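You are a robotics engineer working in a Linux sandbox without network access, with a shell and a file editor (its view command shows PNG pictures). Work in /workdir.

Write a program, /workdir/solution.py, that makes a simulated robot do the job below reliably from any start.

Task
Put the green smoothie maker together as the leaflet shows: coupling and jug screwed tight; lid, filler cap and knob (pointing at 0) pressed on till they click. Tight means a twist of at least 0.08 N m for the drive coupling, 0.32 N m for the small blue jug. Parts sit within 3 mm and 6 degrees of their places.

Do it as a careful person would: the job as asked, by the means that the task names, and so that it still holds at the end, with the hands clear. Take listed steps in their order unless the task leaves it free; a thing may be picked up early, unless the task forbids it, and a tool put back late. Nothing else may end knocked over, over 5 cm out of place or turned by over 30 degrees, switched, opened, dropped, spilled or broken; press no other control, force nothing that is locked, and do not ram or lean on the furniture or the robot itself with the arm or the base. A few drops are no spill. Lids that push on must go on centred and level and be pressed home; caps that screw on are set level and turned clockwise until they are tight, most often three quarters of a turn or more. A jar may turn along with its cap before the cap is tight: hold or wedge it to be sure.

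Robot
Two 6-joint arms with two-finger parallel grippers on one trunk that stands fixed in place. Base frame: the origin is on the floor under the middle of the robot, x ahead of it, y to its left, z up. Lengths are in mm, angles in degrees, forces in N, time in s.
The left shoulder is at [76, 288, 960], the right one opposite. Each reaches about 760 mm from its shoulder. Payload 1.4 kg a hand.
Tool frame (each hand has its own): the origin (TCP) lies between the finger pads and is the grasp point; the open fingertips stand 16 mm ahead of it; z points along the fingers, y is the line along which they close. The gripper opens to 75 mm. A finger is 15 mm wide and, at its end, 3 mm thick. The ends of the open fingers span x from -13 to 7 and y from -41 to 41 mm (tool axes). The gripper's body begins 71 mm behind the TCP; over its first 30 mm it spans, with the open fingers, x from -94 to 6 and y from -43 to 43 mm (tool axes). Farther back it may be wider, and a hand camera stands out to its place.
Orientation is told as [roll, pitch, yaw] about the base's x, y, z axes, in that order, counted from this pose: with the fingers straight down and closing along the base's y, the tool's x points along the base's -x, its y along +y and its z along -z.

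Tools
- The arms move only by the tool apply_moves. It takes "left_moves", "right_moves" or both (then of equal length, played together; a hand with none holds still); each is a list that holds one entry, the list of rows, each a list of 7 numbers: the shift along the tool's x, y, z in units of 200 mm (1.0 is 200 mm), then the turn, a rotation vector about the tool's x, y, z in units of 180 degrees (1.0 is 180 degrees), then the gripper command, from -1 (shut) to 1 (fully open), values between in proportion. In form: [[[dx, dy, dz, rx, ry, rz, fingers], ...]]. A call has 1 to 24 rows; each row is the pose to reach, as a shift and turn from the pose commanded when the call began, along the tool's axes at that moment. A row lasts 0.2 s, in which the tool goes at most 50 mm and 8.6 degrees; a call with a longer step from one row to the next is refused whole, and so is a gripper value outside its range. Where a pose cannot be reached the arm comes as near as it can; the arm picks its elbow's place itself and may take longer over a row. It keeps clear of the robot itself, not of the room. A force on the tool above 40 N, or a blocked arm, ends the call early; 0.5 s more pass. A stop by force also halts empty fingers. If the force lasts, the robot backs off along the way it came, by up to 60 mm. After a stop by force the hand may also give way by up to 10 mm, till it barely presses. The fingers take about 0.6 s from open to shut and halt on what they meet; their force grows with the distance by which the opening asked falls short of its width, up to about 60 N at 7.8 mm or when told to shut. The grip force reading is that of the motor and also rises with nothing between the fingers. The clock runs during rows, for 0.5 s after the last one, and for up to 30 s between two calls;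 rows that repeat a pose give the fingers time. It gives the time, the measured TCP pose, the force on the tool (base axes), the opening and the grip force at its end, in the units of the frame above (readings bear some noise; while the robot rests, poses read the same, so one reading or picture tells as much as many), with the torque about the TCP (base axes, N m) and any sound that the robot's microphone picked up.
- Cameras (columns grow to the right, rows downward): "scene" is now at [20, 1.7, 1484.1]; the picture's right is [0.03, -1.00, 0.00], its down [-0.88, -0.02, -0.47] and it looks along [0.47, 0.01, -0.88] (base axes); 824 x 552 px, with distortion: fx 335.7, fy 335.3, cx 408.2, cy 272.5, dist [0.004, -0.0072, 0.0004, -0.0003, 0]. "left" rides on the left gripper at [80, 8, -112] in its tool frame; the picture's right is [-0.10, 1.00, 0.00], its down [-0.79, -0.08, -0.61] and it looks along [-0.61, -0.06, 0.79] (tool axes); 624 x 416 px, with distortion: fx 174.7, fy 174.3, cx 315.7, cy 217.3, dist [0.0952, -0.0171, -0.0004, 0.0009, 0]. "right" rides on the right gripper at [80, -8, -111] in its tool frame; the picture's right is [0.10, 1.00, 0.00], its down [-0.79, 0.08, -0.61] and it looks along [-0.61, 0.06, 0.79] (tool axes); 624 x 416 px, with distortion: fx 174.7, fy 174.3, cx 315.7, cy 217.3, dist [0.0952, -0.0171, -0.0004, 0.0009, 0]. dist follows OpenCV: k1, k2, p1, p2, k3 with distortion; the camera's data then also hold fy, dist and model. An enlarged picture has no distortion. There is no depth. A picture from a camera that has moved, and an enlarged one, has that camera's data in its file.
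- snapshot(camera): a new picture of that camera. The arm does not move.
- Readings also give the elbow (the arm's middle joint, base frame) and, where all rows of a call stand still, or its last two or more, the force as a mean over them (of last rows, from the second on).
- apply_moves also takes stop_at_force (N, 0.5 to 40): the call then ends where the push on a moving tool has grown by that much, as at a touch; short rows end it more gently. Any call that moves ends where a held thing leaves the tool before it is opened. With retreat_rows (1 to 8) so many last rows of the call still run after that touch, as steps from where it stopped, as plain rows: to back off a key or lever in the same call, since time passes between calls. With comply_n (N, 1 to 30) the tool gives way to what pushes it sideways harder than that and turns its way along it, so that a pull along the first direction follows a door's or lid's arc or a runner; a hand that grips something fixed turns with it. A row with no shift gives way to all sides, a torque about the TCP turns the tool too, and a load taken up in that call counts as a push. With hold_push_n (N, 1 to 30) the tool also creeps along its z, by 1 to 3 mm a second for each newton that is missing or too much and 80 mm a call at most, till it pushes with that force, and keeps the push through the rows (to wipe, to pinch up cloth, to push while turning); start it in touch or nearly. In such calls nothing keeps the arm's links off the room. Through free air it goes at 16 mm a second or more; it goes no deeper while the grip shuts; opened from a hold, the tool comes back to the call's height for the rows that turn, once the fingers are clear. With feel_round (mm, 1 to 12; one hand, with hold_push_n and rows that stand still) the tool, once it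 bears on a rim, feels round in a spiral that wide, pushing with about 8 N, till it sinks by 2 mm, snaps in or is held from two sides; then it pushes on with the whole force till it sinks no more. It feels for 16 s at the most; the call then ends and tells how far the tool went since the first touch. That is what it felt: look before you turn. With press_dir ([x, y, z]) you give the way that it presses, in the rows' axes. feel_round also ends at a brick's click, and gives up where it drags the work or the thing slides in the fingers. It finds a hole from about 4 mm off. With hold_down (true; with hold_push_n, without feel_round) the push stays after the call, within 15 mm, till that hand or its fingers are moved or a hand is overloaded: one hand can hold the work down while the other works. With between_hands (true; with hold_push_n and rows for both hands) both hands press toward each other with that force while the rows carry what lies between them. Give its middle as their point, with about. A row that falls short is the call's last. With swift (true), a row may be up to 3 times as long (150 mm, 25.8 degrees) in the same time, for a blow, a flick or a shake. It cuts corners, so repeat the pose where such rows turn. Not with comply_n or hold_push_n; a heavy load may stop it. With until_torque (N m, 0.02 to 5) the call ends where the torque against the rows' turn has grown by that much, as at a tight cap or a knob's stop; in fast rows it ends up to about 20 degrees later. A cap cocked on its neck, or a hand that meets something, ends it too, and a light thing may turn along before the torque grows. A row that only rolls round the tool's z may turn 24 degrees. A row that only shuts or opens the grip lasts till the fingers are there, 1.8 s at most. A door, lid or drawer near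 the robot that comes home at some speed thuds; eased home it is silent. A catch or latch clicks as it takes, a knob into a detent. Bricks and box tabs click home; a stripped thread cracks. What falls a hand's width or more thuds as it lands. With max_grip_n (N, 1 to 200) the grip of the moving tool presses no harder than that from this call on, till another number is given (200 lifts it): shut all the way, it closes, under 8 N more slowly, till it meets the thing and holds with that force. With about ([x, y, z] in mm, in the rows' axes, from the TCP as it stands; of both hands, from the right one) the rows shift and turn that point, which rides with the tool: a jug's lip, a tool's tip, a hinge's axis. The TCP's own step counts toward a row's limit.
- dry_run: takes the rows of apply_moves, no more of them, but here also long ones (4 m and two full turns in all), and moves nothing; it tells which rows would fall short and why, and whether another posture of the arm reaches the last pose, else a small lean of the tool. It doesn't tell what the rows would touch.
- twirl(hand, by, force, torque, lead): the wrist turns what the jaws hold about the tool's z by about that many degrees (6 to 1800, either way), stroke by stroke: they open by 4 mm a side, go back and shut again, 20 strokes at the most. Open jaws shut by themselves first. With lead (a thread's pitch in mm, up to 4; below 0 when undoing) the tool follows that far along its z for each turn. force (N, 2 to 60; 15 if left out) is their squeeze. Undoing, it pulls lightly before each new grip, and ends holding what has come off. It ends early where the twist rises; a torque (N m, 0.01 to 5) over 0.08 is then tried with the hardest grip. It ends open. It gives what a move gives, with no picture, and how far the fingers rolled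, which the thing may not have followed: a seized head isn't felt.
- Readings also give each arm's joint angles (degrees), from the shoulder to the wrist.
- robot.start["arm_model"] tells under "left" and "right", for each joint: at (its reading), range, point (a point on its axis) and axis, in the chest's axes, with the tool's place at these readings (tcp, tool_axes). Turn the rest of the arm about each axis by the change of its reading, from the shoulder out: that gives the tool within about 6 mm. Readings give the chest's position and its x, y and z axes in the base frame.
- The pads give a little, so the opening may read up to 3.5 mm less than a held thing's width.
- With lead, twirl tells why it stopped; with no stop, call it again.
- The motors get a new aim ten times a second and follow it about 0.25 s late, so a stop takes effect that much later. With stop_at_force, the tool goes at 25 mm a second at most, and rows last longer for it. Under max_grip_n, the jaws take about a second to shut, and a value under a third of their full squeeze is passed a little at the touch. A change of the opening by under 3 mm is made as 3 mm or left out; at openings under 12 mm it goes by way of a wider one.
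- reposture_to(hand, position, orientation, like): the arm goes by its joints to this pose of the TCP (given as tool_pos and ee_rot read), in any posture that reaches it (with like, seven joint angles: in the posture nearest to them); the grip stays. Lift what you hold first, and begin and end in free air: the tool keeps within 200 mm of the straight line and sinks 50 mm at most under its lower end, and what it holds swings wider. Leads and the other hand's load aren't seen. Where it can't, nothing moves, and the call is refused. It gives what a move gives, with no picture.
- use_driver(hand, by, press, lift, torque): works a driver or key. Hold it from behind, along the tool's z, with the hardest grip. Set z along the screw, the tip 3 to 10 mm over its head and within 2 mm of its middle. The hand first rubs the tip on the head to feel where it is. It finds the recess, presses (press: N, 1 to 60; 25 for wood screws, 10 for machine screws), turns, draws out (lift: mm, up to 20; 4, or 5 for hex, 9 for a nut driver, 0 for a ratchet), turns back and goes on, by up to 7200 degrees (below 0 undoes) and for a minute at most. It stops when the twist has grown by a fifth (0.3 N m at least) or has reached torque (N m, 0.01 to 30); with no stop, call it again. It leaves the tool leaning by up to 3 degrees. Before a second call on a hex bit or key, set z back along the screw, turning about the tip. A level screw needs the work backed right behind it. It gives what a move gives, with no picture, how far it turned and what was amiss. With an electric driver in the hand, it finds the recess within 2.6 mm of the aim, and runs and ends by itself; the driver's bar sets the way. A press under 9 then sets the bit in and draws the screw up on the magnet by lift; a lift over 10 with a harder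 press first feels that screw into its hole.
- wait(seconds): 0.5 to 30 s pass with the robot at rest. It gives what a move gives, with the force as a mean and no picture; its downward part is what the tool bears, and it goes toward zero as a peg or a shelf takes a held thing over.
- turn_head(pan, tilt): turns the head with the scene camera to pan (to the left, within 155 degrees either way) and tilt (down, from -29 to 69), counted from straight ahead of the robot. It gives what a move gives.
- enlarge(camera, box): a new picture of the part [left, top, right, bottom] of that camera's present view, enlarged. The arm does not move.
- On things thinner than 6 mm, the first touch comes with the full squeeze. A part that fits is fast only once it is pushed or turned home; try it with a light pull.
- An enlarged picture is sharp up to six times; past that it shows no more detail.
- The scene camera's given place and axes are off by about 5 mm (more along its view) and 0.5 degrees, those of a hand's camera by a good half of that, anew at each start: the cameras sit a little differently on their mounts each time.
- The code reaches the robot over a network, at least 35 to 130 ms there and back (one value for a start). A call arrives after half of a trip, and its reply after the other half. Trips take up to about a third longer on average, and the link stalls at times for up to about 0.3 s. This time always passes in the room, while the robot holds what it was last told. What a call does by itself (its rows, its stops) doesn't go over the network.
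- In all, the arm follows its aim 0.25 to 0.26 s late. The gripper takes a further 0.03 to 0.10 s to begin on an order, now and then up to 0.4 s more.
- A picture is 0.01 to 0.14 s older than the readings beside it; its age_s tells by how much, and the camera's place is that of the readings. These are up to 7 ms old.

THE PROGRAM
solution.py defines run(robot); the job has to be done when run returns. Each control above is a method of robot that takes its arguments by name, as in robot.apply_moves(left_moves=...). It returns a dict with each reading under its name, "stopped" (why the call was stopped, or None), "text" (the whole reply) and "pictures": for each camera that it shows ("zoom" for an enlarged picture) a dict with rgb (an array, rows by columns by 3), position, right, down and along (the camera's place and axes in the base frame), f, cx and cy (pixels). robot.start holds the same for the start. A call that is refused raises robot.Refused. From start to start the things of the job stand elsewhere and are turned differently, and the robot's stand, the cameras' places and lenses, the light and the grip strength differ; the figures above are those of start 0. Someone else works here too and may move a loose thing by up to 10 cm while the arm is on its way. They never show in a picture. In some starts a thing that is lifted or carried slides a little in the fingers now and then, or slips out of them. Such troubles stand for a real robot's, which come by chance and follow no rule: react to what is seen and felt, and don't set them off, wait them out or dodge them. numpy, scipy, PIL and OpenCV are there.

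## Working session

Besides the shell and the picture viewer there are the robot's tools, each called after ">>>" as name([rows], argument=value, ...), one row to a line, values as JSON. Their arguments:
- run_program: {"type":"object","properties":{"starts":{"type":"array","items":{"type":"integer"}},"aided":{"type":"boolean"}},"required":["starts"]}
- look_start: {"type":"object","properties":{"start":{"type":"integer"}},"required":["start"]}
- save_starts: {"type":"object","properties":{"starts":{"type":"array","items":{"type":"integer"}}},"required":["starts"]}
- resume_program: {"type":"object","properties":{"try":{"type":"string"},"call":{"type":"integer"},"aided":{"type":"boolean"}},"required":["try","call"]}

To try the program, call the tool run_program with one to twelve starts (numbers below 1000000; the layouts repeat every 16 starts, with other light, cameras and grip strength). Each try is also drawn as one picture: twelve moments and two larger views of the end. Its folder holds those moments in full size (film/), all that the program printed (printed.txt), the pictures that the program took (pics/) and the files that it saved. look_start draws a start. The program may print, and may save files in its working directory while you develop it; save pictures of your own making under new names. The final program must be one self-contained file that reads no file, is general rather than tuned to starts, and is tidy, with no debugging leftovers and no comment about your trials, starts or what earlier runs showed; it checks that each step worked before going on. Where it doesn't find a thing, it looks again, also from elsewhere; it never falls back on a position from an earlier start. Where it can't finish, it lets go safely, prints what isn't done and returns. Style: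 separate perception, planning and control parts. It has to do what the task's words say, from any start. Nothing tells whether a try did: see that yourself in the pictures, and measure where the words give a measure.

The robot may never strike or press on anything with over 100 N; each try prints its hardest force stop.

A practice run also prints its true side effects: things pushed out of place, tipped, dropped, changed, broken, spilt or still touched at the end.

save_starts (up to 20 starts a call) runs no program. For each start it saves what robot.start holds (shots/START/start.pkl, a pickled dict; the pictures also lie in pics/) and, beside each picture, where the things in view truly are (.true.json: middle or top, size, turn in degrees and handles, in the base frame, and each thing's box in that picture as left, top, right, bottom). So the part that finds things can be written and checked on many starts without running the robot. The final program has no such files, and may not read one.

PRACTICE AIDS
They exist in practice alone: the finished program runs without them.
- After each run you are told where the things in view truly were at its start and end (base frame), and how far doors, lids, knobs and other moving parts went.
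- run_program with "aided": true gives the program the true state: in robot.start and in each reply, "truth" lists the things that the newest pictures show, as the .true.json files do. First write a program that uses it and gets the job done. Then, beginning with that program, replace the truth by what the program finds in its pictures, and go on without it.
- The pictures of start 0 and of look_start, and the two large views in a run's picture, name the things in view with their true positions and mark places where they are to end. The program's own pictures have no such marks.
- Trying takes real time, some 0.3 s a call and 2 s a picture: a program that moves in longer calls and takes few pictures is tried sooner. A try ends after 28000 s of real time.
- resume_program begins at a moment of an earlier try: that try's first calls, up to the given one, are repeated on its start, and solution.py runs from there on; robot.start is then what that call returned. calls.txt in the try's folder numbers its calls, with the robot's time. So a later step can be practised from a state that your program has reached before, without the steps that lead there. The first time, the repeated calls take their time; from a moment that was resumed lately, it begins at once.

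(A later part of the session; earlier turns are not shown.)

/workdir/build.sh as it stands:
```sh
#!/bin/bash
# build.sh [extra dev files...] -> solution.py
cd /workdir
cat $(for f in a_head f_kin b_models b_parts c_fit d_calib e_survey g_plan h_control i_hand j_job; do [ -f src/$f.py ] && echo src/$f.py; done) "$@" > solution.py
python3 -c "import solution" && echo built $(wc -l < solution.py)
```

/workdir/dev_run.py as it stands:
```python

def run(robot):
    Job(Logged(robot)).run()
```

```bash
cd /workdir && ls runs/049_start224 runs/049_start224/pics | head -30 && ls runs/049_start224/pics | wc -l && head -c 1500 runs/049_start224/calls.txt
```

```text
runs/049_start224:
calls.txt
film
film.png
pics
printed.txt
solution.py

runs/049_start224/pics:
000_left.json
000_left.png
000_right.json
000_right.png
000_scene.json
000_scene.png
005_scene.json
005_scene.png
006_zoom.json
006_zoom.png
007_zoom.json
007_zoom.png
008_zoom.json
008_zoom.png
009_zoom.json
009_zoom.png
010_zoom.json
010_zoom.png
011_zoom.json
011_zoom.png
012_zoom.json
742
1 3.8 s apply_moves
2 5.3 s apply_moves
3 6.5 s turn_head
4 6.7 s snapshot
5 6.9 s enlarge
6 7.3 s enlarge
7 8.4 s enlarge
8 9.0 s enlarge
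9 9.4 s enlarge
10 9.8 s enlarge
11 10.1 s enlarge
12 10.5 s enlarge
13 11.2 s enlarge
14 11.4 s enlarge
15 11.9 s enlarge
16 12.1 s enlarge
17 12.3 s enlarge
18 12.6 s enlarge
19 12.8 s enlarge
20 13.0 s enlarge
21 13.2 s enlarge
22 13.4 s enlarge
23 18.0 s apply_moves
24 18.1 s enlarge
25 18.4 s enlarge
26 21.3 s apply_moves
27 21.4 s enlarge
28 24.8 s apply_moves
29 24.9 s enlarge
30 30.4 s apply_moves
31 30.5 s enlarge
32 34.4 s apply_moves
33 34.5 s enlarge
34 39.9 s apply_moves
35 44.4 s apply_moves
36 44.5 s enlarge
37 45.4 s apply_moves
38 45.5 s enlarge
39 46.4 s apply_moves
40 46.6 s enlarge
41 47.6 s apply_moves
42 47.8 s enlarge
43 48.7 s apply_moves
44 48.8 s enlarge
45 49.7 s apply_moves
46 49.9 s enlarge
47 50.8 s apply_moves
48 53.6 s apply_moves
49 53.7 s enlarge
50 54.8 s apply_moves
51 54.9 s enlarge
52 55.8 s apply_moves
53 56.0 s enlarge
54 56.8 s apply_moves
55 60.2 s apply_moves
56 60.4 s enlarge
57 61.2 s apply_moves
58 61.4 s enlarge
59 62.3 s apply_moves
60 62.4 s enlarge
61 63.3 s apply_moves
62 68.7 s apply_moves
63 68.8 s enlarge
64 69.7 s apply_moves
65 70.0 s enlarge
66 70.8 s apply_moves
67 71.0 s enlarge
68 71.8 s apply_moves
69 75.7 s apply_moves
70 75.9 s enlarge
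71 76.9 s apply_moves
72 77.0 s enlarge
73 77.9 s apply_moves
74 78.0 s enlarge
75 78.9 s apply_moves
76 84.0 s apply_moves
77 84.1 s snapshot
7
```

View /workdir/runs/049_start224/film.png

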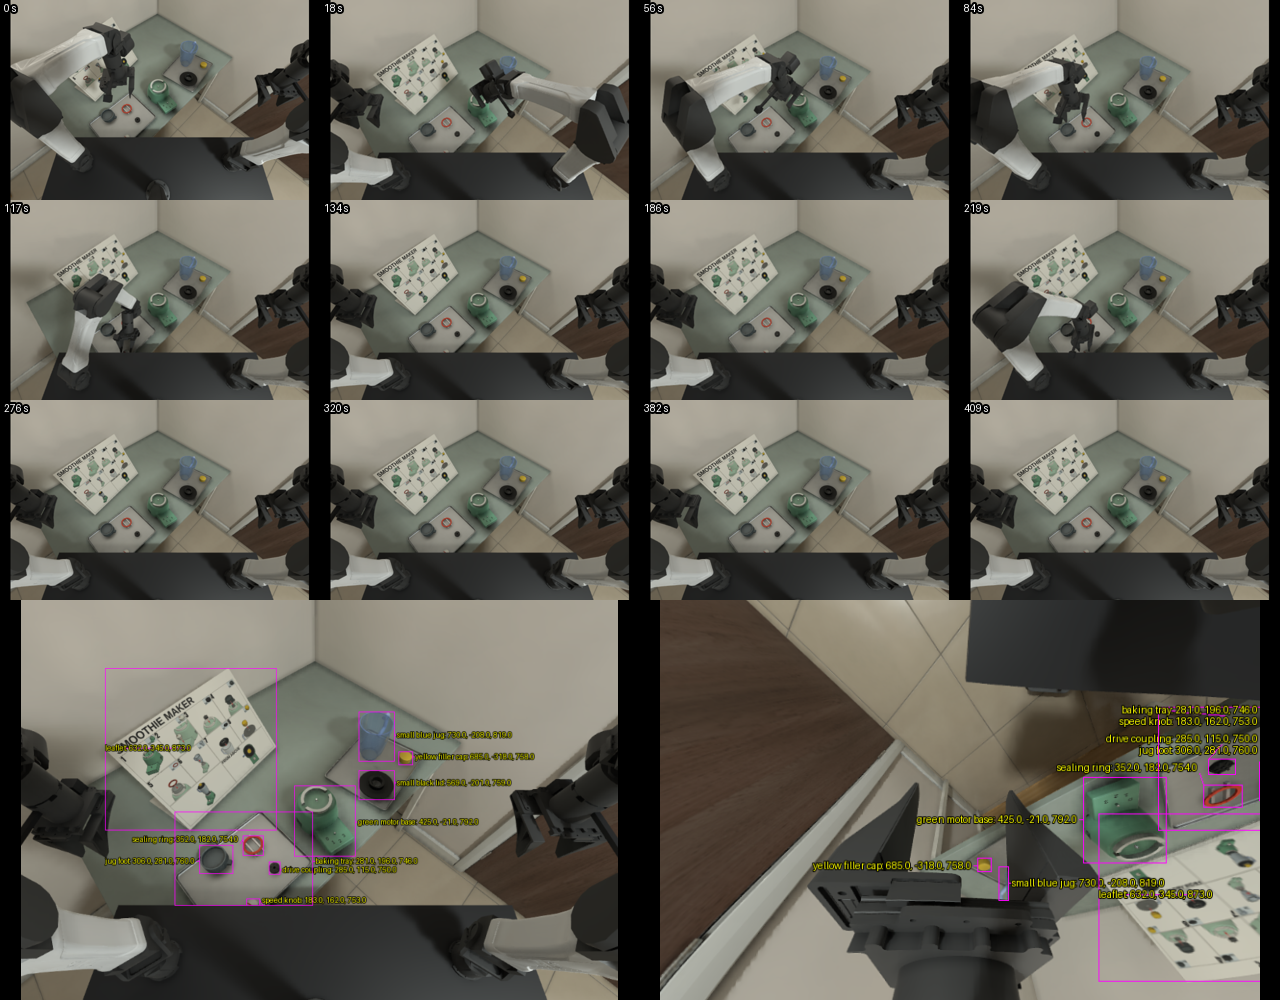

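```bash
cd /workdir && ./build.sh harness.py dev_run.py
```

```text
built 2417
```

>>> run_program(starts=[224,223,229,220,225], aided=true)

```text
start 224: the program ran to its end; ended at 422 s after 492 calls; force stops 0; side effects: none; picture: runs/050_start224/film.png
truly, at the start (base frame, mm): green motor base middle [425.0, -21.0, 792.0], turned -56.0 degrees; jug foot middle [306.0, 281.0, 760.0], turned 83.0 degrees; sealing ring middle [352.0, 182.0, 754.0], turned -45.0 degrees; speed knob middle [183.0, 162.0, 753.0], turned -115.0 degrees; drive coupling middle [285.0, 115.0, 750.0], turned -45.0 degrees; small blue jug middle [730.0, -208.0, 819.0], turned 144.0 degrees; small black lid middle [569.0, -201.0, 759.0], turned -36.0 degrees; yellow filler cap middle [685.0, -318.0, 758.0], turned -36.0 degrees; baking tray middle [282.0, 197.0, 746.0], turned -45.0 degrees; leaflet middle [632.0, 345.0, 873.0], turned -34.0 degrees
truly, at the end (base frame, mm): green motor base middle [425.0, -21.0, 792.0], turned -56.0 degrees; jug foot middle [306.0, 281.0, 760.0], turned 83.0 degrees; sealing ring middle [352.0, 182.0, 754.0], turned -45.0 degrees; speed knob middle [183.0, 162.0, 753.0], turned -115.0 degrees; drive coupling middle [285.0, 115.0, 750.0], turned -45.0 degrees; small blue jug middle [730.0, -208.0, 819.0], turned 144.0 degrees; small black lid middle [569.0, -201.0, 759.0], turned -36.0 degrees; yellow filler cap middle [685.0, -318.0, 758.0], turned -36.0 degrees; baking tray middle [281.0, 197.0, 746.0], turned -45.0 degrees; leaflet middle [632.0, 345.0, 873.0], turned -34.0 degrees
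knob: the fingers do not get down to the knob
knob: the knob and its seat are not both within reach
knob: the knob is not where it was
knob: the knob is not where it was
knob: the knob is not where it was
knob: the knob is not where it was
knob: the knob is not where it was
knob: the knob is not where it was
Not done: knob, coupling, foot, ring, jug, lid, cap

start 223: the program ran to its end; ended at 875 s after 778 calls; force stops 0; side effects: none; picture: runs/050_start223/film.png
truly, at the start (base frame, mm): green motor base middle [418.0, -31.0, 792.0], turned -59.0 degrees; jug foot middle [290.0, 300.0, 760.0], turned 148.0 degrees; sealing ring middle [352.0, 182.0, 754.0], turned -45.0 degrees; speed knob middle [231.0, 175.0, 753.0], turned -96.0 degrees; drive coupling middle [285.0, 115.0, 750.0], turned -45.0 degrees; small blue jug middle [765.0, -201.0, 819.0], turned 116.0 degrees; small black lid middle [625.0, -121.0, 759.0], turned -64.0 degrees; yellow filler cap middle [675.0, -278.0, 758.0], turned -64.0 degrees; baking tray middle [281.0, 197.0, 746.0], turned -45.0 degrees; leaflet middle [525.0, 404.0, 873.0], turned -45.0 degrees
truly, at the end (base frame, mm): green motor base middle [418.0, -31.0, 792.0], turned -59.0 degrees; jug foot middle [448.0, -13.0, 848.0], turned 121.0 degrees; sealing ring middle [448.0, -14.0, 854.0], turned -110.0 degrees; speed knob middle [368.0, -61.0, 783.0], turned -58.0 degrees; drive coupling middle [448.0, -13.0, 838.0], turned -51.0 degrees; small blue jug middle [449.0, 8.0, 931.0], turned -91.0 degrees; small black lid middle [448.0, -13.0, 1011.0], turned -43.0 degrees; yellow filler cap middle [448.0, -13.0, 1032.0], turned -28.0 degrees; leaflet middle [525.0, 404.0, 873.0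], turned -45.0 degrees; baking tray middle [282.0, 196.0, 746.0], turned -45.0 degrees
coupling: the fingers do not get down to the coupling
The smoothie maker is put together.

start 229: the program ran to its end; ended at 906 s after 820 calls; force stops 0; side effects: none; picture: runs/050_start229/film.png
truly, at the start (base frame, mm): green motor base middle [481.0, -99.0, 792.0], turned -88.0 degrees; jug foot middle [617.0, 226.0, 760.0], turned 60.0 degrees; sealing ring middle [578.0, 80.0, 754.0], turned -90.0 degrees; speed knob middle [512.0, 155.0, 753.0], turned 109.0 degrees; drive coupling middle [483.0, 80.0, 750.0], turned -90.0 degrees; small blue jug middle [564.0, -461.0, 819.0], turned 92.0 degrees; small black lid middle [470.0, -330.0, 759.0], turned -88.0 degrees; yellow filler cap middle [450.0, -494.0, 758.0], turned -88.0 degrees; baking tray middle [517.0, -406.0, 746.0], turned -88.0 degrees
truly, at the end (base frame, mm): green motor base middle [481.0, -96.0, 792.0], turned -91.0 degrees; jug foot middle [516.0, -96.0, 848.0], turned 89.0 degrees; sealing ring middle [516.0, -96.0, 854.0], turned -121.0 degrees; speed knob middle [422.0, -95.0, 783.0], turned -91.0 degrees; drive coupling middle [516.0, -97.0, 838.0], turned -108.0 degrees; small blue jug middle [532.0, -82.0, 931.0], turned -139.0 degrees; small black lid middle [516.0, -96.0, 1011.0], turned -57.0 degrees; yellow filler cap middle [516.0, -96.0, 1032.0], turned -38.0 degrees; baking tray middle [517.0, -406.0, 746.0], turned -88.0 degrees
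ring: the seat of the ring is out of reach
The smoothie maker is put together.

start 220: the program ran to its end; ended at 889 s after 785 calls; force stops 0; side effects: none; picture: runs/050_start220/film.png
truly, at the start (base frame, mm): green motor base middle [524.0, 15.0, 792.0], turned -92.0 degrees; jug foot middle [542.0, 353.0, 760.0], turned -120.0 degrees; sealing ring middle [525.0, 216.0, 754.0], turned -83.0 degrees; speed knob middle [421.0, 276.0, 753.0], turned 172.0 degrees; drive coupling middle [431.0, 204.0, 750.0], turned -83.0 degrees; small blue jug middle [561.0, -284.0, 819.0], turned 98.0 degrees; small black lid middle [453.0, -163.0, 759.0], turned -82.0 degrees; yellow filler cap middle [451.0, -328.0, 758.0], turned -82.0 degrees; baking tray middle [478.0, 270.0, 746.0], turned -83.0 degrees; baking tray middle [509.0, -234.0, 746.0], turned -82.0 degrees
truly, at the end (base frame, mm): green motor base middle [416.0, -1.0, 792.0], turned -97.0 degrees; jug foot middle [451.0, -4.0, 848.0], turned -98.0 degrees; sealing ring middle [452.0, -4.0, 854.0], turned -124.0 degrees; speed knob middle [358.0, 7.0, 783.0], turned -96.0 degrees; small blue jug middle [464.0, 13.0, 931.0], turned -127.0 degrees; small black lid middle [451.0, -4.0, 1011.0], turned -68.0 degrees; yellow filler cap middle [451.0, -4.0, 1032.0], turned -42.0 degrees; baking tray middle [478.0, 270.0, 746.0], turned -83.0 degrees; baking tray middle [509.0, -234.0, 746.0], turned -82.0 degrees
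ring: the ring does not sit right
ring: the ring does not sit right
The smoothie maker is put together.

start 225: the program ran to its end; ended at 841 s after 735 calls; force stops 0; side effects: none; picture: runs/050_start225/film.png
truly, at the start (base frame, mm): green motor base middle [609.0, -7.0, 792.0], turned -86.0 degrees; jug foot middle [592.0, 282.0, 760.0], turned 75.0 degrees; sealing ring middle [575.0, 179.0, 754.0], turned -87.0 degrees; speed knob middle [454.0, 260.0, 753.0], turned -32.0 degrees; drive coupling middle [480.0, 173.0, 750.0], turned -87.0 degrees; small blue jug middle [614.0, -336.0, 819.0], turned 96.0 degrees; small black lid middle [510.0, -213.0, 759.0], turned -84.0 degrees; yellow filler cap middle [503.0, -378.0, 758.0], turned -84.0 degrees; baking tray middle [563.0, -285.0, 746.0], turned -84.0 degrees; baking tray middle [531.0, 236.0, 746.0], turned -87.0 degrees
truly, at the end (base frame, mm): green motor base middle [470.0, -25.0, 792.0], turned -50.0 degrees; jug foot middle [496.0, -1.0, 848.0], turned -50.0 degrees; sealing ring middle [497.0, -1.0, 854.0], turned -110.0 degrees; speed knob middle [425.0, -63.0, 783.0], turned -50.0 degrees; drive coupling middle [497.0, -2.0, 838.0], turned -109.0 degrees; small blue jug middle [516.0, 8.0, 931.0], turned -157.0 degrees; small black lid middle [496.0, -1.0, 1011.0], turned -48.0 degrees; yellow filler cap middle [496.0, -1.0, 1032.0], turned -38.0 degrees; baking tray middle [531.0, 236.0, 746.0], turned -87.0 degrees; baking tray middle [563.0, -285.0, 746.0], turned -84.0 degrees
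knob: the seat of the knob is out of reach
lid: the lid is not where it was
The smoothie maker is put together.
```

```bash
cd /workdir && grep -v "^find [bjlcrf]" runs/050_start224/log.txt | cut -c1-200 | awk '/lanes|plan/{f=1} f' | grep -v "^cal" | head -110
```

```text
lanes ring [(45, 15)]
find knob [176. 171.] [193. 140. 744.] yaw 0.3 tilt 0.1 q 0.00 true knob [183. 162. 744.] yaw 65.0 tilt 0
find knob [656. 414.] [626.3 386.2 743.7] yaw 3.4 tilt 0.1 q 0.00 true knob [183. 162. 744.] yaw 65.0 tilt 0
find knob [746. 492.] [692.6 510.6 743.9] yaw -0.1 tilt 0.0 q 0.00 true knob [183. 162. 744.] yaw 65.0 tilt 0
find knob [539. 459.] [540.8 463.  744.1] yaw -116.6 tilt 0.0 q 0.54 true knob [183. 162. 744.] yaw 65.0 tilt 0
find knob [821. 267.] [822.9 253.  743.7] yaw 96.6 tilt 0.1 q 0.00 true knob [183. 162. 744.] yaw 65.0 tilt 0
find knob [374. -51.] [400.4 -66.4 744. ] yaw -2.4 tilt 0.0 q 0.00 true knob [183. 162. 744.] yaw 65.0 tilt 0
find knob [731. 336.] [751.2 301.6 743.8] yaw -0.6 tilt 0.1 q 0.00 true knob [183. 162. 744.] yaw 65.0 tilt 0
find knob [629. 495.] [634.9 494.7 744. ] yaw -33.2 tilt 0.0 q 0.45 true knob [183. 162. 744.] yaw 65.0 tilt 0
  #23 t18.3 apply  r rows 19 p[386.5 -39.2 937.5] F[0.9 0.9 0.4] T[0.0, 0.03, 0.04] w75.0/0 
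look base [451.5   5.3 741.5] yaw -146.6 tilt 2.0 q 0.97 moved [7.4 3.6 1.5] true base [454.4  -1.1 740. ] yaw -146.0 tilt 0
  #26 t21.6 apply  r rows 9 p[358.5 -72.4 954.9] F[-1.3 -0.8 -0.4] T[0.02, -0.01, 0.0] w75.0/0 
look base [455.2  -1.  739.6] yaw -145.8 tilt 0.2 q 0.94 moved [-1.1 -1.  -0.4] true base [454.4  -1.1 740. ] yaw -146.0 tilt 0
  #28 t25.1 apply  r rows 12 p[444.6 -42.  921.1] F[-2.  -1.  -0.5] T[-0.04, 0.0, 0.01] w75.0/0 
look base [456.1   0.8 739.3] yaw -145.6 tilt 0.1 q 0.92 moved [-0.5  0.9 -0.7] true base [454.4  -1.1 740. ] yaw -146.0 tilt 0
  #30 t30.7 apply  r rows 23 p[414.4   6.2 921.4] F[-0.8 -0.3  0.5] T[-0.02, 0.01, 0.02] w75.0/0 
look base [456.4   0.8 741.4] yaw -145.7 tilt 0.2 q 0.93 moved [0.5 0.6 1.4] true base [454.4  -1.1 740. ] yaw -146.0 tilt 0
  #32 t34.7 apply  r rows 15 p[454.9  -0.6 923.5] F[ 1.3  0.  -0.3] T[0.03, 0.03, -0.03] w75.0/0 
look base [456.2   2.4 741.3] yaw -145.8 tilt 0.5 q 0.93 moved [0.4 1.2 1.3] true base [454.4  -1.1 740. ] yaw -146.0 tilt 0
  #34 t40.3 apply  r rows 23 p[ 228.9 -429.6  999.6] F[ 0.3 -0.1 -1.1] T[-0.02, 0.03, -0.04] w75.0/0 
  #35 t44.8 apply  l rows 19 p[397.7  45.5 936.6] F[-0.1  0.2  0.2] T[0.02, -0.01, -0.02] w75.0/0 
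  #37 t45.8 apply  l rows 1 p[397.7  45.4 936.6] F[ 0.  -0.3 -0.3] T[0.01, -0.03, 0.05] w75.0/0 
  #39 t46.9 apply  l rows 1 p[397.7  45.3 936.6] F[-0.2  0.8 -0.4] T[0.04, 0.01, -0.01] w75.0/0 
  #41 t48.0 apply  l rows 1 p[397.7  45.3 936.6] F[-1.2  0.7  1.1] T[0.03, -0.01, -0.01] w75.0/0 
  #43 t49.0 apply  l rows 1 p[397.7  45.2 936.6] F[-0.9  1.1  0. ] T[0.02, 0.02, -0.01] w75.0/0 
  #45 t50.0 apply  l rows 1 p[397.7  45.2 936.6] F[0.2 0.8 0.5] T[-0.01, 0.02, -0.03] w75.0/0 
  #47 t51.1 apply  l rows 1 p[397.7  45.1 936.6] F[-0.2  0.3  0.5] T[0.05, 0.03, -0.04] w75.0/0 
look base [458.5 -21.1 753.2] yaw -148.7 tilt 3.6 q 0.96 moved [  2.5 -22.1  13.2] true base [454.4  -1.1 740. ] yaw -146.0 tilt 0
  #48 t54.0 apply  l rows 8 p[355.5  59.8 957.6] F[-0.6  0.9 -1.3] T[0.01, 0.0, 0.0] w75.0/0 
  #50 t55.0 apply  l rows 1 p[355.5  59.7 957.7] F[-1.6  1.7 -1.3] T[-0.05, -0.02, 0.01] w75.0/0 
  #52 t56.0 apply  l rows 1 p[355.5  59.6 957.7] F[-1.6  0.3 -0.7] T[0.0, 0.01, 0.0] w75.0/0 
  #54 t57.1 apply  l rows 1 p[355.5  59.5 957.8] F[-1.7 -0.2 -0.6] T[0.0, -0.03, 0.0] w75.0/0 
look base [452.1 -12.  739.7] yaw -148.1 tilt 0.7 q 0.96 moved [-2.4 -4.2 -0.3] true base [454.4  -1.1 740. ] yaw -146.0 tilt 0
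  #55 t60.5 apply  l rows 12 p[408.7 -15.  925.5] F[ 0.3 -0.3  0.4] T[0.01, 0.03, -0.03] w75.0/0 
  #57 t61.6 apply  l rows 1 p[408.7 -15.  925.3] F[ 0.1  1.1 -0.4] T[-0.02, 0.02, 0.0] w75.0/0 
  #59 t62.6 apply  l rows 1 p[408.7 -15.1 925.3] F[-0.6  1.   0.5] T[0.04, 0.03, -0.01] w75.0/0 
  #61 t63.6 apply  l rows 1 p[408.7 -15.2 925.3] F[-0.7  0.4  0.2] T[0.05, 0.02, 0.0] w75.0/0 
look base [457.8  -6.4 740.3] yaw -145.5 tilt 0.3 q 0.92 moved [ 0.4 -0.5  0.3] true base [454.4  -1.1 740. ] yaw -146.0 tilt 0
  #62 t69.1 apply  l rows 23 p[446.7  28.1 926.6] F[-1.8  0.8  0. ] T[0.02, -0.02, 0.0] w75.0/0 
  #64 t70.1 apply  l rows 1 p[446.7  28.1 926.6] F[-2.9  0.6 -0.9] T[0.01, -0.02, 0.06] w75.0/0 
  #66 t71.1 apply  l rows 1 p[446.8  28.1 926.7] F[-1.6  0.1 -0.3] T[0.02, -0.04, 0.06] w75.0/0 
  #68 t72.2 apply  l rows 1 p[446.9  28.1 926.7] F[-1.7 -0.1 -0.8] T[0.0, 0.0, 0.06] w75.0/0 
look base [458.   -6.3 739.1] yaw -145.9 tilt 0.3 q 0.97 moved [ 0.7 -0.3 -0.9] true base [454.4  -1.1 740. ] yaw -146.0 tilt 0
  #69 t76.0 apply  l rows 15 p[448.7 -10.6 935.5] F[ 1.3  0.1 -0.8] T[-0.01, 0.01, -0.07] w75.0/0 
  #71 t77.2 apply  l rows 1 p[448.6 -10.6 935.4] F[ 1.8 -1.   0. ] T[0.03, 0.02, -0.03] w75.0/0 
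  #73 t78.2 apply  l rows 1 p[448.5 -10.7 935.4] F[ 0.5 -1.   0. ] T[0.0, 0.03, -0.03] w75.0/0 
  #75 t79.2 apply  l rows 1 p[448.4 -10.7 935.4] F[ 1.1 -2.  -0.2] T[0.02, 0.02, -0.04] w75.0/0 
look base [457.5  -5.5 742.1] yaw -145.5 tilt 0.3 q 0.93 moved [0.2 0.  2.1] true base [454.4  -1.1 740. ] yaw -146.0 tilt 0
  #76 t84.3 apply  l rows 21 p[282.9 186.6 933.6] F[-0.2  0.8 -1.1] T[-0.02, -0.02, 0.02] w75.0/0 
find knob [185. 168.] [180.5 160.7 746.3] yaw 64.2 tilt 0.2 q 0.90 true knob [183. 162. 744.] yaw 65.0 tilt 0
lanes knob [(np.float64(-135.0), np.float64(34.5))]
plan knob -inf (np.int64(-180), np.int64(-45), 0) 119.79692298876131
  #80 t89.9 apply  l rows 15 p[228.7 439.7 999.5] F[ 1.   0.6 -0.2] T[-0.02, -0.04, 0.02] w75.0/0 
  #81 t91.0 turn_ {'pan': 0, 'tilt': 57} 
lanes ring [(45, 15)]
find knob [180.5 160.7] [192.9 140.  744. ] yaw 0.3 tilt 0.1 q 0.00 true knob [183. 162. 744.] yaw 65.0 tilt 0
find knob [176. 171.] [192.9 140.  744. ] yaw -0.2 tilt 0.1 q 0.00 true knob [183. 162. 744.] yaw 65.0 tilt 0
find knob [656. 414.] [626.3 386.2 743.7] yaw 3.4 tilt 0.1 q 0.00 true knob [183. 162. 744.] yaw 65.0 tilt 0
find knob [746. 492.] [695.  510.4 743.8] yaw 0.3 tilt 0.0 q 0.00 true knob [183. 162. 744.] yaw 65.0 tilt 0
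find knob [539. 459.] [540.8 463.  744.1] yaw -116.5 tilt 0.0 q 0.55 true knob [183. 162. 744.] yaw 65.0 tilt 0
find knob [821. 267.] [822.9 253.  743.7] yaw 96.6 tilt 0.1 q 0.00 true knob [183. 162. 744.] yaw 65.0 tilt 0
find knob [374. -51.] [400.2 -66.6 743.9] yaw -1.8 tilt 0.0 q 0.00 true knob [183. 162. 744.] yaw 65.0 tilt 0
find knob [731. 336.] [751.1 301.6 743.8] yaw 0.3 tilt 0.1 q 0.00 true knob [183. 162. 744.] yaw 65.0 tilt 0
plan stop knob [248. 174. 744.] 2.18337681817167 (np.int64(-5), np.int64(-40), 0) -60
plan stop knob [248. 198. 744.] 2.1434706711006326 (np.int64(-5), np.int64(-40), 0) -70
plan stop knob [248. 222. 744.] 2.146649198083237 (np.int64(-5), np.int64(-40), 0) -75
plan stop knob [272. 186. 744.] 2.1378227724849515 (np.int64(-5), np.int64(-40), 0) -85
plan stop knob [ 464. -114.  744.] -7.936481378008626 (np.int64(5), np.int64(-20), 0) -170
  #101 t106.1 apply  l rows 17 p[191.2 155.5 798.9] F[-0.5  0.8 -0.1] T[-0.01, 0.01, -0.04] w44.1/0 
  #103 t107.1 apply  l rows 1 p[191.1 155.5 798.9] F[0.3 0.1 1.1] T[0.01, 0.01, -0.03] w44.1/0 
  #105 t108.1 apply  l rows 1 p[191.  155.5 798.8] F[0.  0.5 0.4] T[0.03, -0.03, -0.02] w44.1/0 
  #107 t109.3 apply  l rows 1 p[191.  155.5 798.8] F[0.6 0.4 0.9] T[0.02, 0.02, 0.0] w44.1/0 
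look knob [177.9 159.6 748.6] yaw 64.3 tilt 0.6 q 0.94 moved [-2.5 -1.1  4.6] true knob [183. 162. 744.] yaw 65.0 tilt 0
  #108 t110.2 apply  l rows 1 p[177.1 155.3 781.7] F[1.1 0.6 0.2] T[0.03, 0.03, -0.05] w44.1/0 
  #110 t111.2 apply  l rows 1 p[176.9 155.5 781.4] F[ 0.2 -0.2  0.6] T[-0.01, 0.01, -0.03] w44.1/0 
  #112 t112.2 apply  l rows 1 p[176.9 155.5 781.4] F[0.5 0.5 0. ] T[0.02, 0.02, -0.04] w44.1/0 
  #114 t113.3 apply  l rows 1 p[176.8 155.5 781.4] F[ 0.3 -0.4  0.6] T[0.04, -0.01, 0.02] w44.1/0 
look knob [177.4 159.4 748.1] yaw 64.1 tilt 0.6 q 0.94 moved [-0.5 -0.2 -0.5] true knob [183. 162. 744.] yaw 65.0 tilt 0
  #115 t114.6 apply  l rows 3 p[179.3 155.1 768.9] F[-0.9  1.8  5.1] T[-0.11, -0.49, 0.0] w43.9/0 
  #116 t115.4 apply  l rows 1 p[178.2 153.9 768.7] F[-0.3  1.8  6.8] T[-0.18, -0.67, 0.11] w43.9/0 
  #117 t116.3 apply  l rows 1 p[178.8 154.7 768.4] F[-0.8  1.9 11.9] T[-0.37, -1.18, 0.13] w43.9/0 
  #118 t117.1 apply  l rows 1 p[178.4 153.8 768.1] F[ 0.1  2.8 16.3] T[-0.48, -1.63, 0.29] w43.7/0 
  #119 t118.0 apply  l rows 1 p[179.3 153.7 767.7] F[ 1.2  3.1 21.5] T[-0.69, -2.16, 0.29] w43.9/0 
  #120 t118.8 apply  l rows 1 p[179.  152.7 767.3] F[ 2.   5.  26.1] T[-0.81, -2.79, 0.5] w43.7/0 
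  #121 t119.7 apply  l rows 1 p[178.5 152.9 772.4] F[1.1 0.8 2.5] T[-0.07, -0.39, 0.02] w44.1/0 
reach knob [-0.2 -1.6 13.7]
TROUBLE knob the fingers do not get down to the knob
  #122 t124.0 apply  l rows 18 p[ 228.9  440.4 1000.8] F[-0.3  0.5 -0.9] T[-0.03, -0.03, 0.04] w44.1/0 
  #123 t124.9 repos {'hand': 'left', 'position': [228.9, 440.4, 1000.8], 'orientation': [1.2, -4.4, -2.6], 'like': [-34.1, -7.6, 0.0, 106.4, 77.0, 88.4, -36.5]} l rows 0 p[ 229.4  440.2 1000.5] F[ 0. 
  #124 t125.7 repos {'hand': 'right', 'position': [228.9, -429.6, 999.6], 'orientation': [0.4, -1.1, -2.2], 'like': [-32.3, -5.4, 0.0, 105.1, 79.5, 89.1, -30.0]} r rows 0 p[ 230.  -430.6 1002. ] F[-0.
  #125 t126.8 turn_ {'pan': 0, 'tilt': 57} 
lanes ring [(45, 15)]
find knob [177.4 159.4] [192.8 139.9 744. ] yaw 0.4 tilt 0.1 q 0.00 true knob [183. 162. 744.] yaw 65.0 tilt 0
find knob [176. 171.] [192.8 140.  744. ] yaw -0.1 tilt 0.1 q 0.00 true knob [183. 162. 744.] yaw 65.0 tilt 0
find knob [656. 414.] [626.3 386.1 743.7] yaw 3.5 tilt 0.1 q 0.00 true knob [183. 162. 744.] yaw 65.0 tilt 0
find knob [746. 492.] [693.6 511.3 743.9] yaw -0.1 tilt 0.0 q 0.00 true knob [183. 162. 744.] yaw 65.0 tilt 0
find knob [539. 459.] [540.8 463.  743.9] yaw -116.1 tilt 0.1 q 0.52 true knob [183. 162. 744.] yaw 65.0 tilt 0
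find knob [821. 267.] [823.  252.8 743.7] yaw 96.9 tilt 0.1 q 0.00 true knob [183. 162. 744.] yaw 65.0 tilt 0
find knob [374. -51.] [400.8 -66.2 744. ] yaw -3.1 tilt 0.0 q 0.00 true knob [183. 162. 744.] yaw 65.0 tilt 0
find knob [632. 495.] [632.9 492.8 744.1] yaw -12.8 tilt 0.0 q 0.37 true knob [183. 162. 744.] yaw 65.0 tilt 0
plan knob -inf (np.int64(-180), np.int64(-45), 0) 119.74141301888926
  #145 t136.3 turn_ {'pan': 0, 'tilt': 57} 
lanes ring [(45, 15)]
find knob [177.4 159.4] [192.8 139.9 744.1] yaw -1.3 tilt 0.1 q 0.00 true knob [183. 162. 744.] yaw 65.0 tilt 0
find knob [176. 171.] [192.8 140.  744. ] yaw 0.2 tilt 0.1 q 0.00 true knob [183. 162. 744.] yaw 65.0 tilt 0
find knob [653. 411.] [628.8 388.6 744.2] yaw 51.6 tilt 0.0 q 0.00 true knob [183. 162. 744.] yaw 65.0 tilt 0
find knob [746. 492.] [718.6 490.7 744. ] yaw 0.0 tilt 0.0 q 0.00 true knob [183. 162. 744.] yaw 65.0 tilt 0
find knob [539. 459.] [540.8 463.  743.9] yaw -116.2 tilt 0.1 q 0.53 true knob [183. 162. 744.] yaw 65.0 tilt 0
find knob [821. 267.] [822.9 253.  743.7] yaw 96.8 tilt 0.1 q 0.00 true knob [183. 162. 744.] yaw 65.0 tilt 0
find knob [374. -51.] [394.4 -70.6 744. ] yaw 1.5 tilt 0.0 q 0.00 true knob [183. 162. 744.] yaw 65.0 tilt 0
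```

```bash
cd /workdir && for d in runs/0[2-5]*_start{96,112,128,144,160,176,208}; do [ -f $d/log.txt ] && echo $d && grep -m6 "lanes knob\|plan knob\|plan stop knob\|reach knob\|TROUBLE knob" $d/log.txt | cut -c1-120; done 2>/dev/null | tail -50; grep "^cal" runs/050_start224/log.txt | cut -c1-160; cat src/f_kin.py
```

```text
runs/024_start112
TROUBLE knob the arm can't get there
TROUBLE knob the arm can't get there
TROUBLE knob the arm can't get there
TROUBLE knob the arm can't get there
TROUBLE knob the arm can't get there
TROUBLE knob the arm can't get there
runs/028_start112
TROUBLE knob it found no way there; nothing moved
reach knob [-0.3  1.4  4.5]
TROUBLE knob the base is not where it was
reach knob [-1.   2.   7.4]
TROUBLE knob the fingers do not get down to the knob
reach knob [ 0.5 -0.2 -0.1]
runs/030_start128
plan knob -inf (np.int64(-180), np.int64(-45), 0) 119.21008539833093
plan stop knob [248. 162. 744.] 1.6955578887586926 (np.int64(-15), np.int64(-35), 0) -45
plan stop knob [248. 186. 744.] 1.5199939421994855 (np.int64(-10), np.int64(-35), 0) -60
plan stop knob [248. 210. 744.] -4.017882366455753 (np.int64(15), np.int64(-35), 0) -95
plan stop knob [272. 174. 744.] 2.449658766066607 (np.int64(-15), np.int64(-35), 0) -70
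plan stop knob [272. 198. 744.] 2.464166174735792 (np.int64(-15), np.int64(-35), 0) -70
runs/031_start144
plan knob -inf (np.int64(-180), np.int64(-45), 0) 119.81944850257969
plan stop knob [248. 198. 744.] 2.49277628604587 (np.int64(0), np.int64(-35), 0) -70
plan stop knob [260. 162. 744.] 2.5066265968481054 (np.int64(0), np.int64(-35), 0) -55
plan stop knob [248. 222. 744.] 2.4875499675062946 (np.int64(0), np.int64(-35), 0) -75
plan stop knob [272. 186. 744.] 2.4815482246539458 (np.int64(0), np.int64(-35), 0) -75
plan stop knob [272. 210. 744.] 2.4882656782649524 (np.int64(0), np.int64(-35), 0) -75
runs/033_start144
runs/035_start160
lanes knob [(np.float64(-135.0), np.float64(34.5))]
plan knob -inf (np.int64(-180), np.int64(-45), 0) 119.63309153419897
plan stop knob [248. 162. 744.] 2.526907515738944 (np.int64(0), np.int64(-35), 0) -55
plan stop knob [248. 186. 744.] 2.5422159571645992 (np.int64(0), np.int64(-35), 0) -65
plan stop knob [248. 210. 744.] 2.531721908934221 (np.int64(0), np.int64(-35), 0) -70
plan stop knob [272. 162. 744.] 2.516675265229196 (np.int64(0), np.int64(-35), 0) -75
runs/036_start176
lanes knob [(np.float64(-135.0), np.float64(34.5))]
plan knob -inf (np.int64(-180), np.int64(-45), 0) 119.69579322116289
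plan stop knob [248. 162. 744.] 2.2421192982955245 (np.int64(-5), np.int64(-40), 0) -55
plan stop knob [248. 186. 744.] 2.235768422442175 (np.int64(-5), np.int64(-40), 0) -65
plan stop knob [248. 210. 744.] 2.229379478872985 (np.int64(-5), np.int64(-40), 0) -70
plan stop knob [272. 174. 744.] 2.2269464224019804 (np.int64(-5), np.int64(-40), 0) -80
runs/044_start208
lanes knob [(np.float64(-135.0), np.float64(34.5))]
plan knob -inf (np.int64(-180), np.int64(-45), 0) 119.2125183009179
plan stop knob [248. 162. 744.] 2.2609930279547634 (np.int64(5), np.int64(-35), 0) -60
plan stop knob [248. 186. 744.] 2.267374070677098 (np.int64(5), np.int64(-35), 0) -70
plan stop knob [248. 210. 744.] 2.2609019312380223 (np.int64(5), np.int64(-35), 0) -70
plan stop knob [272. 174. 744.] 2.239426748202067 (np.int64(5), np.int64(-35), 0) -85
cal [ 0.2 -0.   0.1  0.4 -1.4 -1.3  0.   0.  -0.  -0.1] [456.3  -0.  740. ] yaw -146.1 tilt 0.0 [0.1]
cal [ 0.2  0.   0.9 -0.6 -1.2 -1.4  0.  -0.1 -0.  -0. ] [456.5  -0.1 740. ] yaw -145.8 tilt 0.0 [0.8 0.8]
cal [ 0.2 -0.1  0.9 -0.4 -1.2 -1.4 -0.1  0.  -0.   0.2] [455.9   0.2 740. ] yaw -145.7 tilt 0.0 [1.1 0.8 0.9]
cal [ 0.2  0.5  0.7 -0.7 -1.  -1.6  0.  -0.1 -0.  -0.2] [455.8   1.1 740. ] yaw -145.6 tilt 0.0 [1.  1.  1.4 0.9]
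cal [ 0.2  0.4  0.9 -0.7 -1.  -1.7  0.  -0.1 -0.  -0.2] [456.    0.9 740. ] yaw -145.5 tilt 0.0 [0.8 1.4 1.6 0.7 1.9]
cal [ 0.1  0.6  0.6  2.4  0.2 -0.5 -0.   0.  -0.   0. ] [454.5  -7.8 740. ] yaw -148.1 tilt 0.0 [0.1]
cal [-0.   0.5  0.6  2.5  1.5 -2.8 -0.   0.  -0.   0.2] [457.4  -5.8 740. ] yaw -145.6 tilt 0.0 [0.3 0.3]
cal [ 0.   0.7  0.5  2.5  1.4 -2.6 -0.1 -0.1 -0.   0.3] [457.3  -6.  740. ] yaw -145.7 tilt 0.0 [0.4 0.6 0.6]
cal [-0.   0.6  0.5  2.6  1.4 -2.8 -0.1 -0.1 -0.   0.8] [457.3  -5.5 740. ] yaw -145.6 tilt 0.0 [0.6 0.6 0.8 1.3]
cal [ 0.   0.4  0.5  2.9  1.4 -2.8 -0.1 -0.1 -0.   0.8] [457.2  -5.  740. ] yaw -145.6 tilt 0.0 [0.7 1.  0.6 1.5 2.4]


# =============================================================================
# Geometry of the arms
# =============================================================================

SWING, SHOULDER, ELBOW, PITCH, YAW, ROLL = range(6)
JOINT_LOW = np.array([-140.0, -88, 28, -88, -88, -118])
JOINT_HIGH = np.array([140.0, 118, 175, 88, 88, 118])
UPPER_ARM, FOREARM, FOREARM_BEND = 264.0, np.hypot(245, 60), np.arctan2(60, 245)
WRIST, HAND, TCP_OFFSET = 74.0, 166.3, 44.0


def tool_axes(yaw, lean):
    """The tool with its closing line level, leaning so that the fingers point toward yaw."""
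    return rot_z(yaw) @ rot([0, -lean, 0]) @ TOOL_DOWN


class Linkage:
    """One arm's joints: swing, shoulder, elbow, wrist pitch, wrist yaw and roll."""

    def __init__(self, side):
        self.root = np.array([60.0, 300.0 * side, 960.0])

    def chain(self, joints):
        """The tool's pose, and a point and the axis of each joint."""
        swing, shoulder, elbow, pitch, yaw, roll = np.radians(joints)
        out = np.array([np.cos(swing), np.sin(swing), 0])
        side = np.array([-np.sin(swing), np.cos(swing), 0])
        fore = shoulder + elbow - FOREARM_BEND
        dip = shoulder + elbow + pitch - np.pi / 2
        ahead = np.cos(dip) * out - np.sin(dip) * UP
        under = -np.sin(dip) * out - np.cos(dip) * UP
        at_shoulder = self.root + 20 * out
        at_elbow = at_shoulder + UPPER_ARM * (np.sin(shoulder) * out + np.cos(shoulder) * UP)
        at_pitch = at_elbow + FOREARM * (np.sin(fore) * out + np.cos(fore) * UP)
        at_yaw = at_pitch + WRIST * ahead
        z = np.cos(yaw) * ahead + np.sin(yaw) * side
        level = np.cos(yaw) * side - np.sin(yaw) * ahead
        x, y = np.cos(roll) * under + np.sin(roll) * level, np.cos(roll) * level - np.sin(roll) * under
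        pose = Pose(at_yaw + HAND * z + TCP_OFFSET * x, np.array([x, y, z]).T)
        points = np.array([self.root, at_shoulder, at_elbow, at_pitch, at_yaw, at_yaw])
        return pose, points, np.array([UP, side, side, side, -under, z])

    def forward(self, joints):
        return self.chain(joints)[0]

    def jacobian(self, joints, point):
        """Shift of a point in the hand (mm) and turn of the hand, for a radian of each joint."""
        _, points, axes = self.chain(joints)
        return np.vstack([np.cross(axes, point - points).T, axes.T])

    def inverse(self, pose, least_elbow=0.0):
        """The joint angles for a pose; out of reach, the arm is stretched toward it as far as the elbow may."""
        x, z = pose.R[:, 0], pose.R[:, 2]
        wrist = pose.p - HAND * z - TCP_OFFSET * x - self.root
        swing = np.arctan2(wrist[1], wrist[0])
        out = np.array([np.cos(swing), np.sin(swing), 0])
        side = np.array([-np.sin(swing), np.cos(swing), 0])
        yaw = np.arcsin(np.clip(z @ side, -1, 1))
        dip = np.arctan2(-z[2], z @ out)
        r, h = wrist @ out - 20 - WRIST * np.cos(dip), wrist[2] + WRIST * np.sin(dip)
        bend = np.arccos(np.clip((r * r + h * h - UPPER_ARM ** 2 - FOREARM ** 2) / (2 * UPPER_ARM * FOREARM), -1, 1))
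        bend = max(bend, np.radians(least_elbow) - FOREARM_BEND)
        shoulder = np.arctan2(r, h) - np.arctan2(FOREARM * np.sin(bend), UPPER_ARM + FOREARM * np.cos(bend))
        elbow = bend + FOREARM_BEND
        ahead = np.cos(dip) * out - np.sin(dip) * UP
        under = -np.sin(dip) * out - np.cos(dip) * UP
        roll = np.arctan2(x @ (np.cos(yaw) * side - np.sin(yaw) * ahead), x @ under)
        return np.degrees([swing, shoulder, elbow, dip - shoulder - elbow + np.pi / 2, yaw, roll])
```

```bash
cd /workdir && ls runs/050_start224/dbg | sed -n '18,60p' | tr '\n' ' '; cat runs/050_start224/pics/000_left.json; echo; ls runs/050_start224/pics | sed -n '45,140p' | tr '\n' ' '; grep -n "look knob\|reach knob\|TROUBLE\|plan stop" runs/050_start224/log.txt | cut -c1-150 | sed -n '6,60p'
```

```text
009_findknob.pkl 010_findknob.jpg 010_findknob.pkl 011_findknob.jpg 011_findknob.pkl 012_findknob.jpg 012_findknob.pkl 013_findknob.jpg 013_findknob.pkl 014_findknob.jpg 014_findknob.pkl 015_findknob.jpg 015_findknob.pkl 016_base.jpg 016_base.pkl 017_base.jpg 017_base.pkl 018_base.jpg 018_base.pkl 019_base.jpg 019_base.pkl 020_base.jpg 020_base.pkl 021_base.jpg 021_base.pkl 022_base.jpg 022_base.pkl 023_base.jpg 023_base.pkl 024_base.jpg 024_base.pkl 025_base.jpg 025_base.pkl 026_findknob.jpg 026_findknob.pkl 027_findbase.jpg 027_findbase.pkl 028_findjug.jpg 028_findjug.pkl 029_findlid.jpg 029_findlid.pkl 030_findcap.jpg 030_findcap.pkl {"position": [221.6, 155.8, 1100.1], "right": [0.0841, 0.9964, 0.0035], "down": [0.7827, -0.0682, 0.6187], "along": [0.6167, -0.0493, -0.7856], "f": 174.7, "cx": 315.7, "cy": 217.3, "fy": 174.3, "dist": [0.0952, -0.0171, -0.0004, 0.0009, 0], "model": "radial", "age_s": 0.026}
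027_zoom.json 027_zoom.png 028_zoom.json 028_zoom.png 030_zoom.json 030_zoom.png 033_zoom.json 033_zoom.png 036_zoom.json 036_zoom.png 038_zoom.json 038_zoom.png 042_zoom.json 042_zoom.png 045_zoom.json 045_zoom.png 047_zoom.json 047_zoom.png 049_zoom.json 049_zoom.png 051_zoom.json 051_zoom.png 053_zoom.json 053_zoom.png 057_zoom.json 057_zoom.png 059_zoom.json 059_zoom.png 061_zoom.json 061_zoom.png 065_zoom.json 065_zoom.png 068_zoom.json 068_zoom.png 070_zoom.json 070_zoom.png 074_zoom.json 074_zoom.png 076_zoom.json 076_zoom.png 078_zoom.json 078_zoom.png 082_zoom.json 082_zoom.png 084_zoom.json 084_zoom.png 086_zoom.json 086_zoom.png 090_left.json 090_left.png 091_zoom.json 091_zoom.png 092_zoom.json 092_zoom.png 096_scene.json 096_scene.png 097_zoom.json 097_zoom.png 098_zoom.json 098_zoom.png 099_zoom.json 099_zoom.png 100_zoom.json 100_zoom.png 101_zoom.json 101_zoom.png 102_zoom.json 102_zoom.png 103_zoom.json 103_zoom.png 104_zoom.json 104_zoom.png 105_zoom.json 105_zoom.png 106_zoom.json 106_zoom.png 108_zoom.json 108_zoom.png 109_zoom.json 109_zoom.png 110_zoom.json 110_zoom.png 111_zoom.json 111_zoom.png 112_zoom.json 112_zoom.png 113_zoom.json 113_zoom.png 114_zoom.json 114_zoom.png 115_zoom.json 115_zoom.png 118_zoom.json 118_zoom.png 120_zoom.json 120_zoom.png 100:look knob [177.9 159.6 748.6] yaw 64.3 tilt 0.6 q 0.94 moved [-2.5 -1.1  4.6] true knob [183. 162. 744.] yaw 65.0 tilt 0
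105:look knob [177.4 159.4 748.1] yaw 64.1 tilt 0.6 q 0.94 moved [-0.5 -0.2 -0.5] true knob [183. 162. 744.] yaw 65.0 tilt 0
113:reach knob [-0.2 -1.6 13.7]
114:TROUBLE knob the fingers do not get down to the knob
153:TROUBLE knob the knob and its seat are not both within reach
195:plan stop knob [248. 174. 744.] 2.0116000791399578 (np.int64(0), np.int64(-15), 0) -60
196:plan stop knob [248. 198. 744.] 1.9981983654764996 (np.int64(0), np.int64(-15), 0) -70
197:plan stop knob [248. 222. 744.] 1.9847786547056399 (np.int64(0), np.int64(-15), 0) -75
198:plan stop knob [272. 198. 744.] 2.0149876042601944 (np.int64(0), np.int64(-15), 0) -40
199:plan stop knob [ 464. -114.  744.] -7.94561184783283 (np.int64(5), np.int64(-20), 0) -170
201:look knob [179.9 159.2 742.6] yaw 64.0 tilt 0.1 q 0.40 moved [-0.4 -0.9 -1.4] true knob [183. 162. 744.] yaw 65.0 tilt 0
203:look knob [179.8 159.2 742.9] yaw 63.7 tilt 0.1 q 0.36 moved [-0.5 -0.9 -1.1] true knob [183. 162. 744.] yaw 65.0 tilt 0
204:TROUBLE knob the knob is not where it was
249:plan stop knob [248. 174. 744.] 2.0105496828981875 (np.int64(0), np.int64(-15), 0) -60
250:plan stop knob [248. 198. 744.] 1.9971508580262238 (np.int64(0), np.int64(-15), 0) -70
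251:plan stop knob [248. 222. 744.] 1.9835747090998905 (np.int64(0), np.int64(-15), 0) -75
252:plan stop knob [272. 186. 744.] 2.010780131979315 (np.int64(0), np.int64(-10), 0) -40
253:plan stop knob [ 464. -114.  744.] -7.945520601543597 (np.int64(5), np.int64(-20), 0) -170
255:look knob [178.9 159.4 746.1] yaw 62.7 tilt 0.0 q 0.40 moved [-1.3 -0.8  2.1] true knob [183. 162. 744.] yaw 65.0 tilt 0
257:look knob [179.2 159.5 745.1] yaw 65.3 tilt 0.6 q 0.42 moved [-1.  -0.7  1.1] true knob [183. 162. 744.] yaw 65.0 tilt 0
258:TROUBLE knob the knob is not where it was
303:plan stop knob [248. 174. 744.] 2.012777854353117 (np.int64(0), np.int64(-15), 0) -60
304:plan stop knob [248. 198. 744.] 1.9993771753399276 (np.int64(0), np.int64(-15), 0) -70
305:plan stop knob [248. 222. 744.] 1.9863456622066646 (np.int64(0), np.int64(-15), 0) -75
306:plan stop knob [272. 186. 744.] 2.004242365572475 (np.int64(0), np.int64(-15), 0) -40
307:plan stop knob [ 464. -114.  744.] -8.315668752736174 (np.int64(5), np.int64(-25), 0) -165
309:look knob [180. 159. 742.] yaw 64.6 tilt 0.1 q 0.37 moved [-0.1 -1.1 -2. ] true knob [183. 162. 744.] yaw 65.0 tilt 0
311:look knob [178.8 159.2 745.3] yaw 65.8 tilt 0.4 q 0.47 moved [-1.3 -0.9  1.3] true knob [183. 162. 744.] yaw 65.0 tilt 0
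312:TROUBLE knob the knob is not where it was
357:plan stop knob [248. 174. 744.] 2.016852499617491 (np.int64(0), np.int64(-15), 0) -60
358:plan stop knob [248. 198. 744.] 2.003451414036704 (np.int64(0), np.int64(-15), 0) -70
359:plan stop knob [248. 222. 744.] 1.9898843969757436 (np.int64(0), np.int64(-15), 0) -75
360:plan stop knob [272. 198. 744.] 2.020240024737728 (np.int64(0), np.int64(-15), 0) -40
361:plan stop knob [ 464. -114.  744.] -7.95217496054389 (np.int64(5), np.int64(-20), 0) -170
363:look knob [179.8 159.2 743. ] yaw 61.4 tilt 0.2 q 0.39 moved [-0.4 -0.6 -1. ] true knob [183. 162. 744.] yaw 65.0 tilt 0
365:look knob [180.6 159.2 740.7] yaw 61.4 tilt 0.7 q 0.42 moved [ 0.4 -0.6 -3.3] true knob [183. 162. 744.] yaw 65.0 tilt 0
366:TROUBLE knob the knob is not where it was
411:plan stop knob [248. 174. 744.] 2.0065270580419603 (np.int64(0), np.int64(-15), 0) -60
412:plan stop knob [248. 198. 744.] 1.9931269644392826 (np.int64(0), np.int64(-15), 0) -70
413:plan stop knob [248. 222. 744.] 1.979789486241676 (np.int64(0), np.int64(-15), 0) -75
414:plan stop knob [272. 198. 744.] 2.009914583162197 (np.int64(0), np.int64(-15), 0) -40
415:plan stop knob [ 464. -114.  744.] -8.29444558491898 (np.int64(5), np.int64(-25), 0) -165
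417:look knob [178.7 159.4 745.7] yaw 63.5 tilt 0.1 q 0.40 moved [-1.4 -0.4  1.7] true knob [183. 162. 744.] yaw 65.0 tilt 0
419:look knob [178.8 159.4 745.4] yaw 63.2 tilt 0.3 q 0.41 moved [-1.3 -0.4  1.4] true knob [183. 162. 744.] yaw 65.0 tilt 0
420:TROUBLE knob the knob is not where it was
465:plan stop knob [248. 174. 744.] 2.0049400932244934 (np.int64(0), np.int64(-15), 0) -60
466:plan stop knob [248. 198. 744.] 1.991543431548244 (np.int64(0), np.int64(-15), 0) -70
467:plan stop knob [248. 222. 744.] 1.9780437970073061 (np.int64(0), np.int64(-15), 0) -75
468:plan stop knob [272. 186. 744.] 1.9964220807217952 (np.int64(0), np.int64(-15), 0) -40
469:plan stop knob [ 464. -114.  744.] -8.29474958742797 (np.int64(5), np.int64(-25), 0) -165
471:look knob [179.2 159.2 744.8] yaw 63.4 tilt 0.2 q 0.39 moved [-0.8 -0.8  0.8] true knob [183. 162. 744.] yaw 65.0 tilt 0
473:look knob [180.1 159.1 742.4] yaw 63.5 tilt 0.4 q 0.42 moved [ 0.1 -0.9 -1.6] true knob [183. 162. 744.] yaw 65.0 tilt 0
474:TROUBLE knob the knob is not where it was
```

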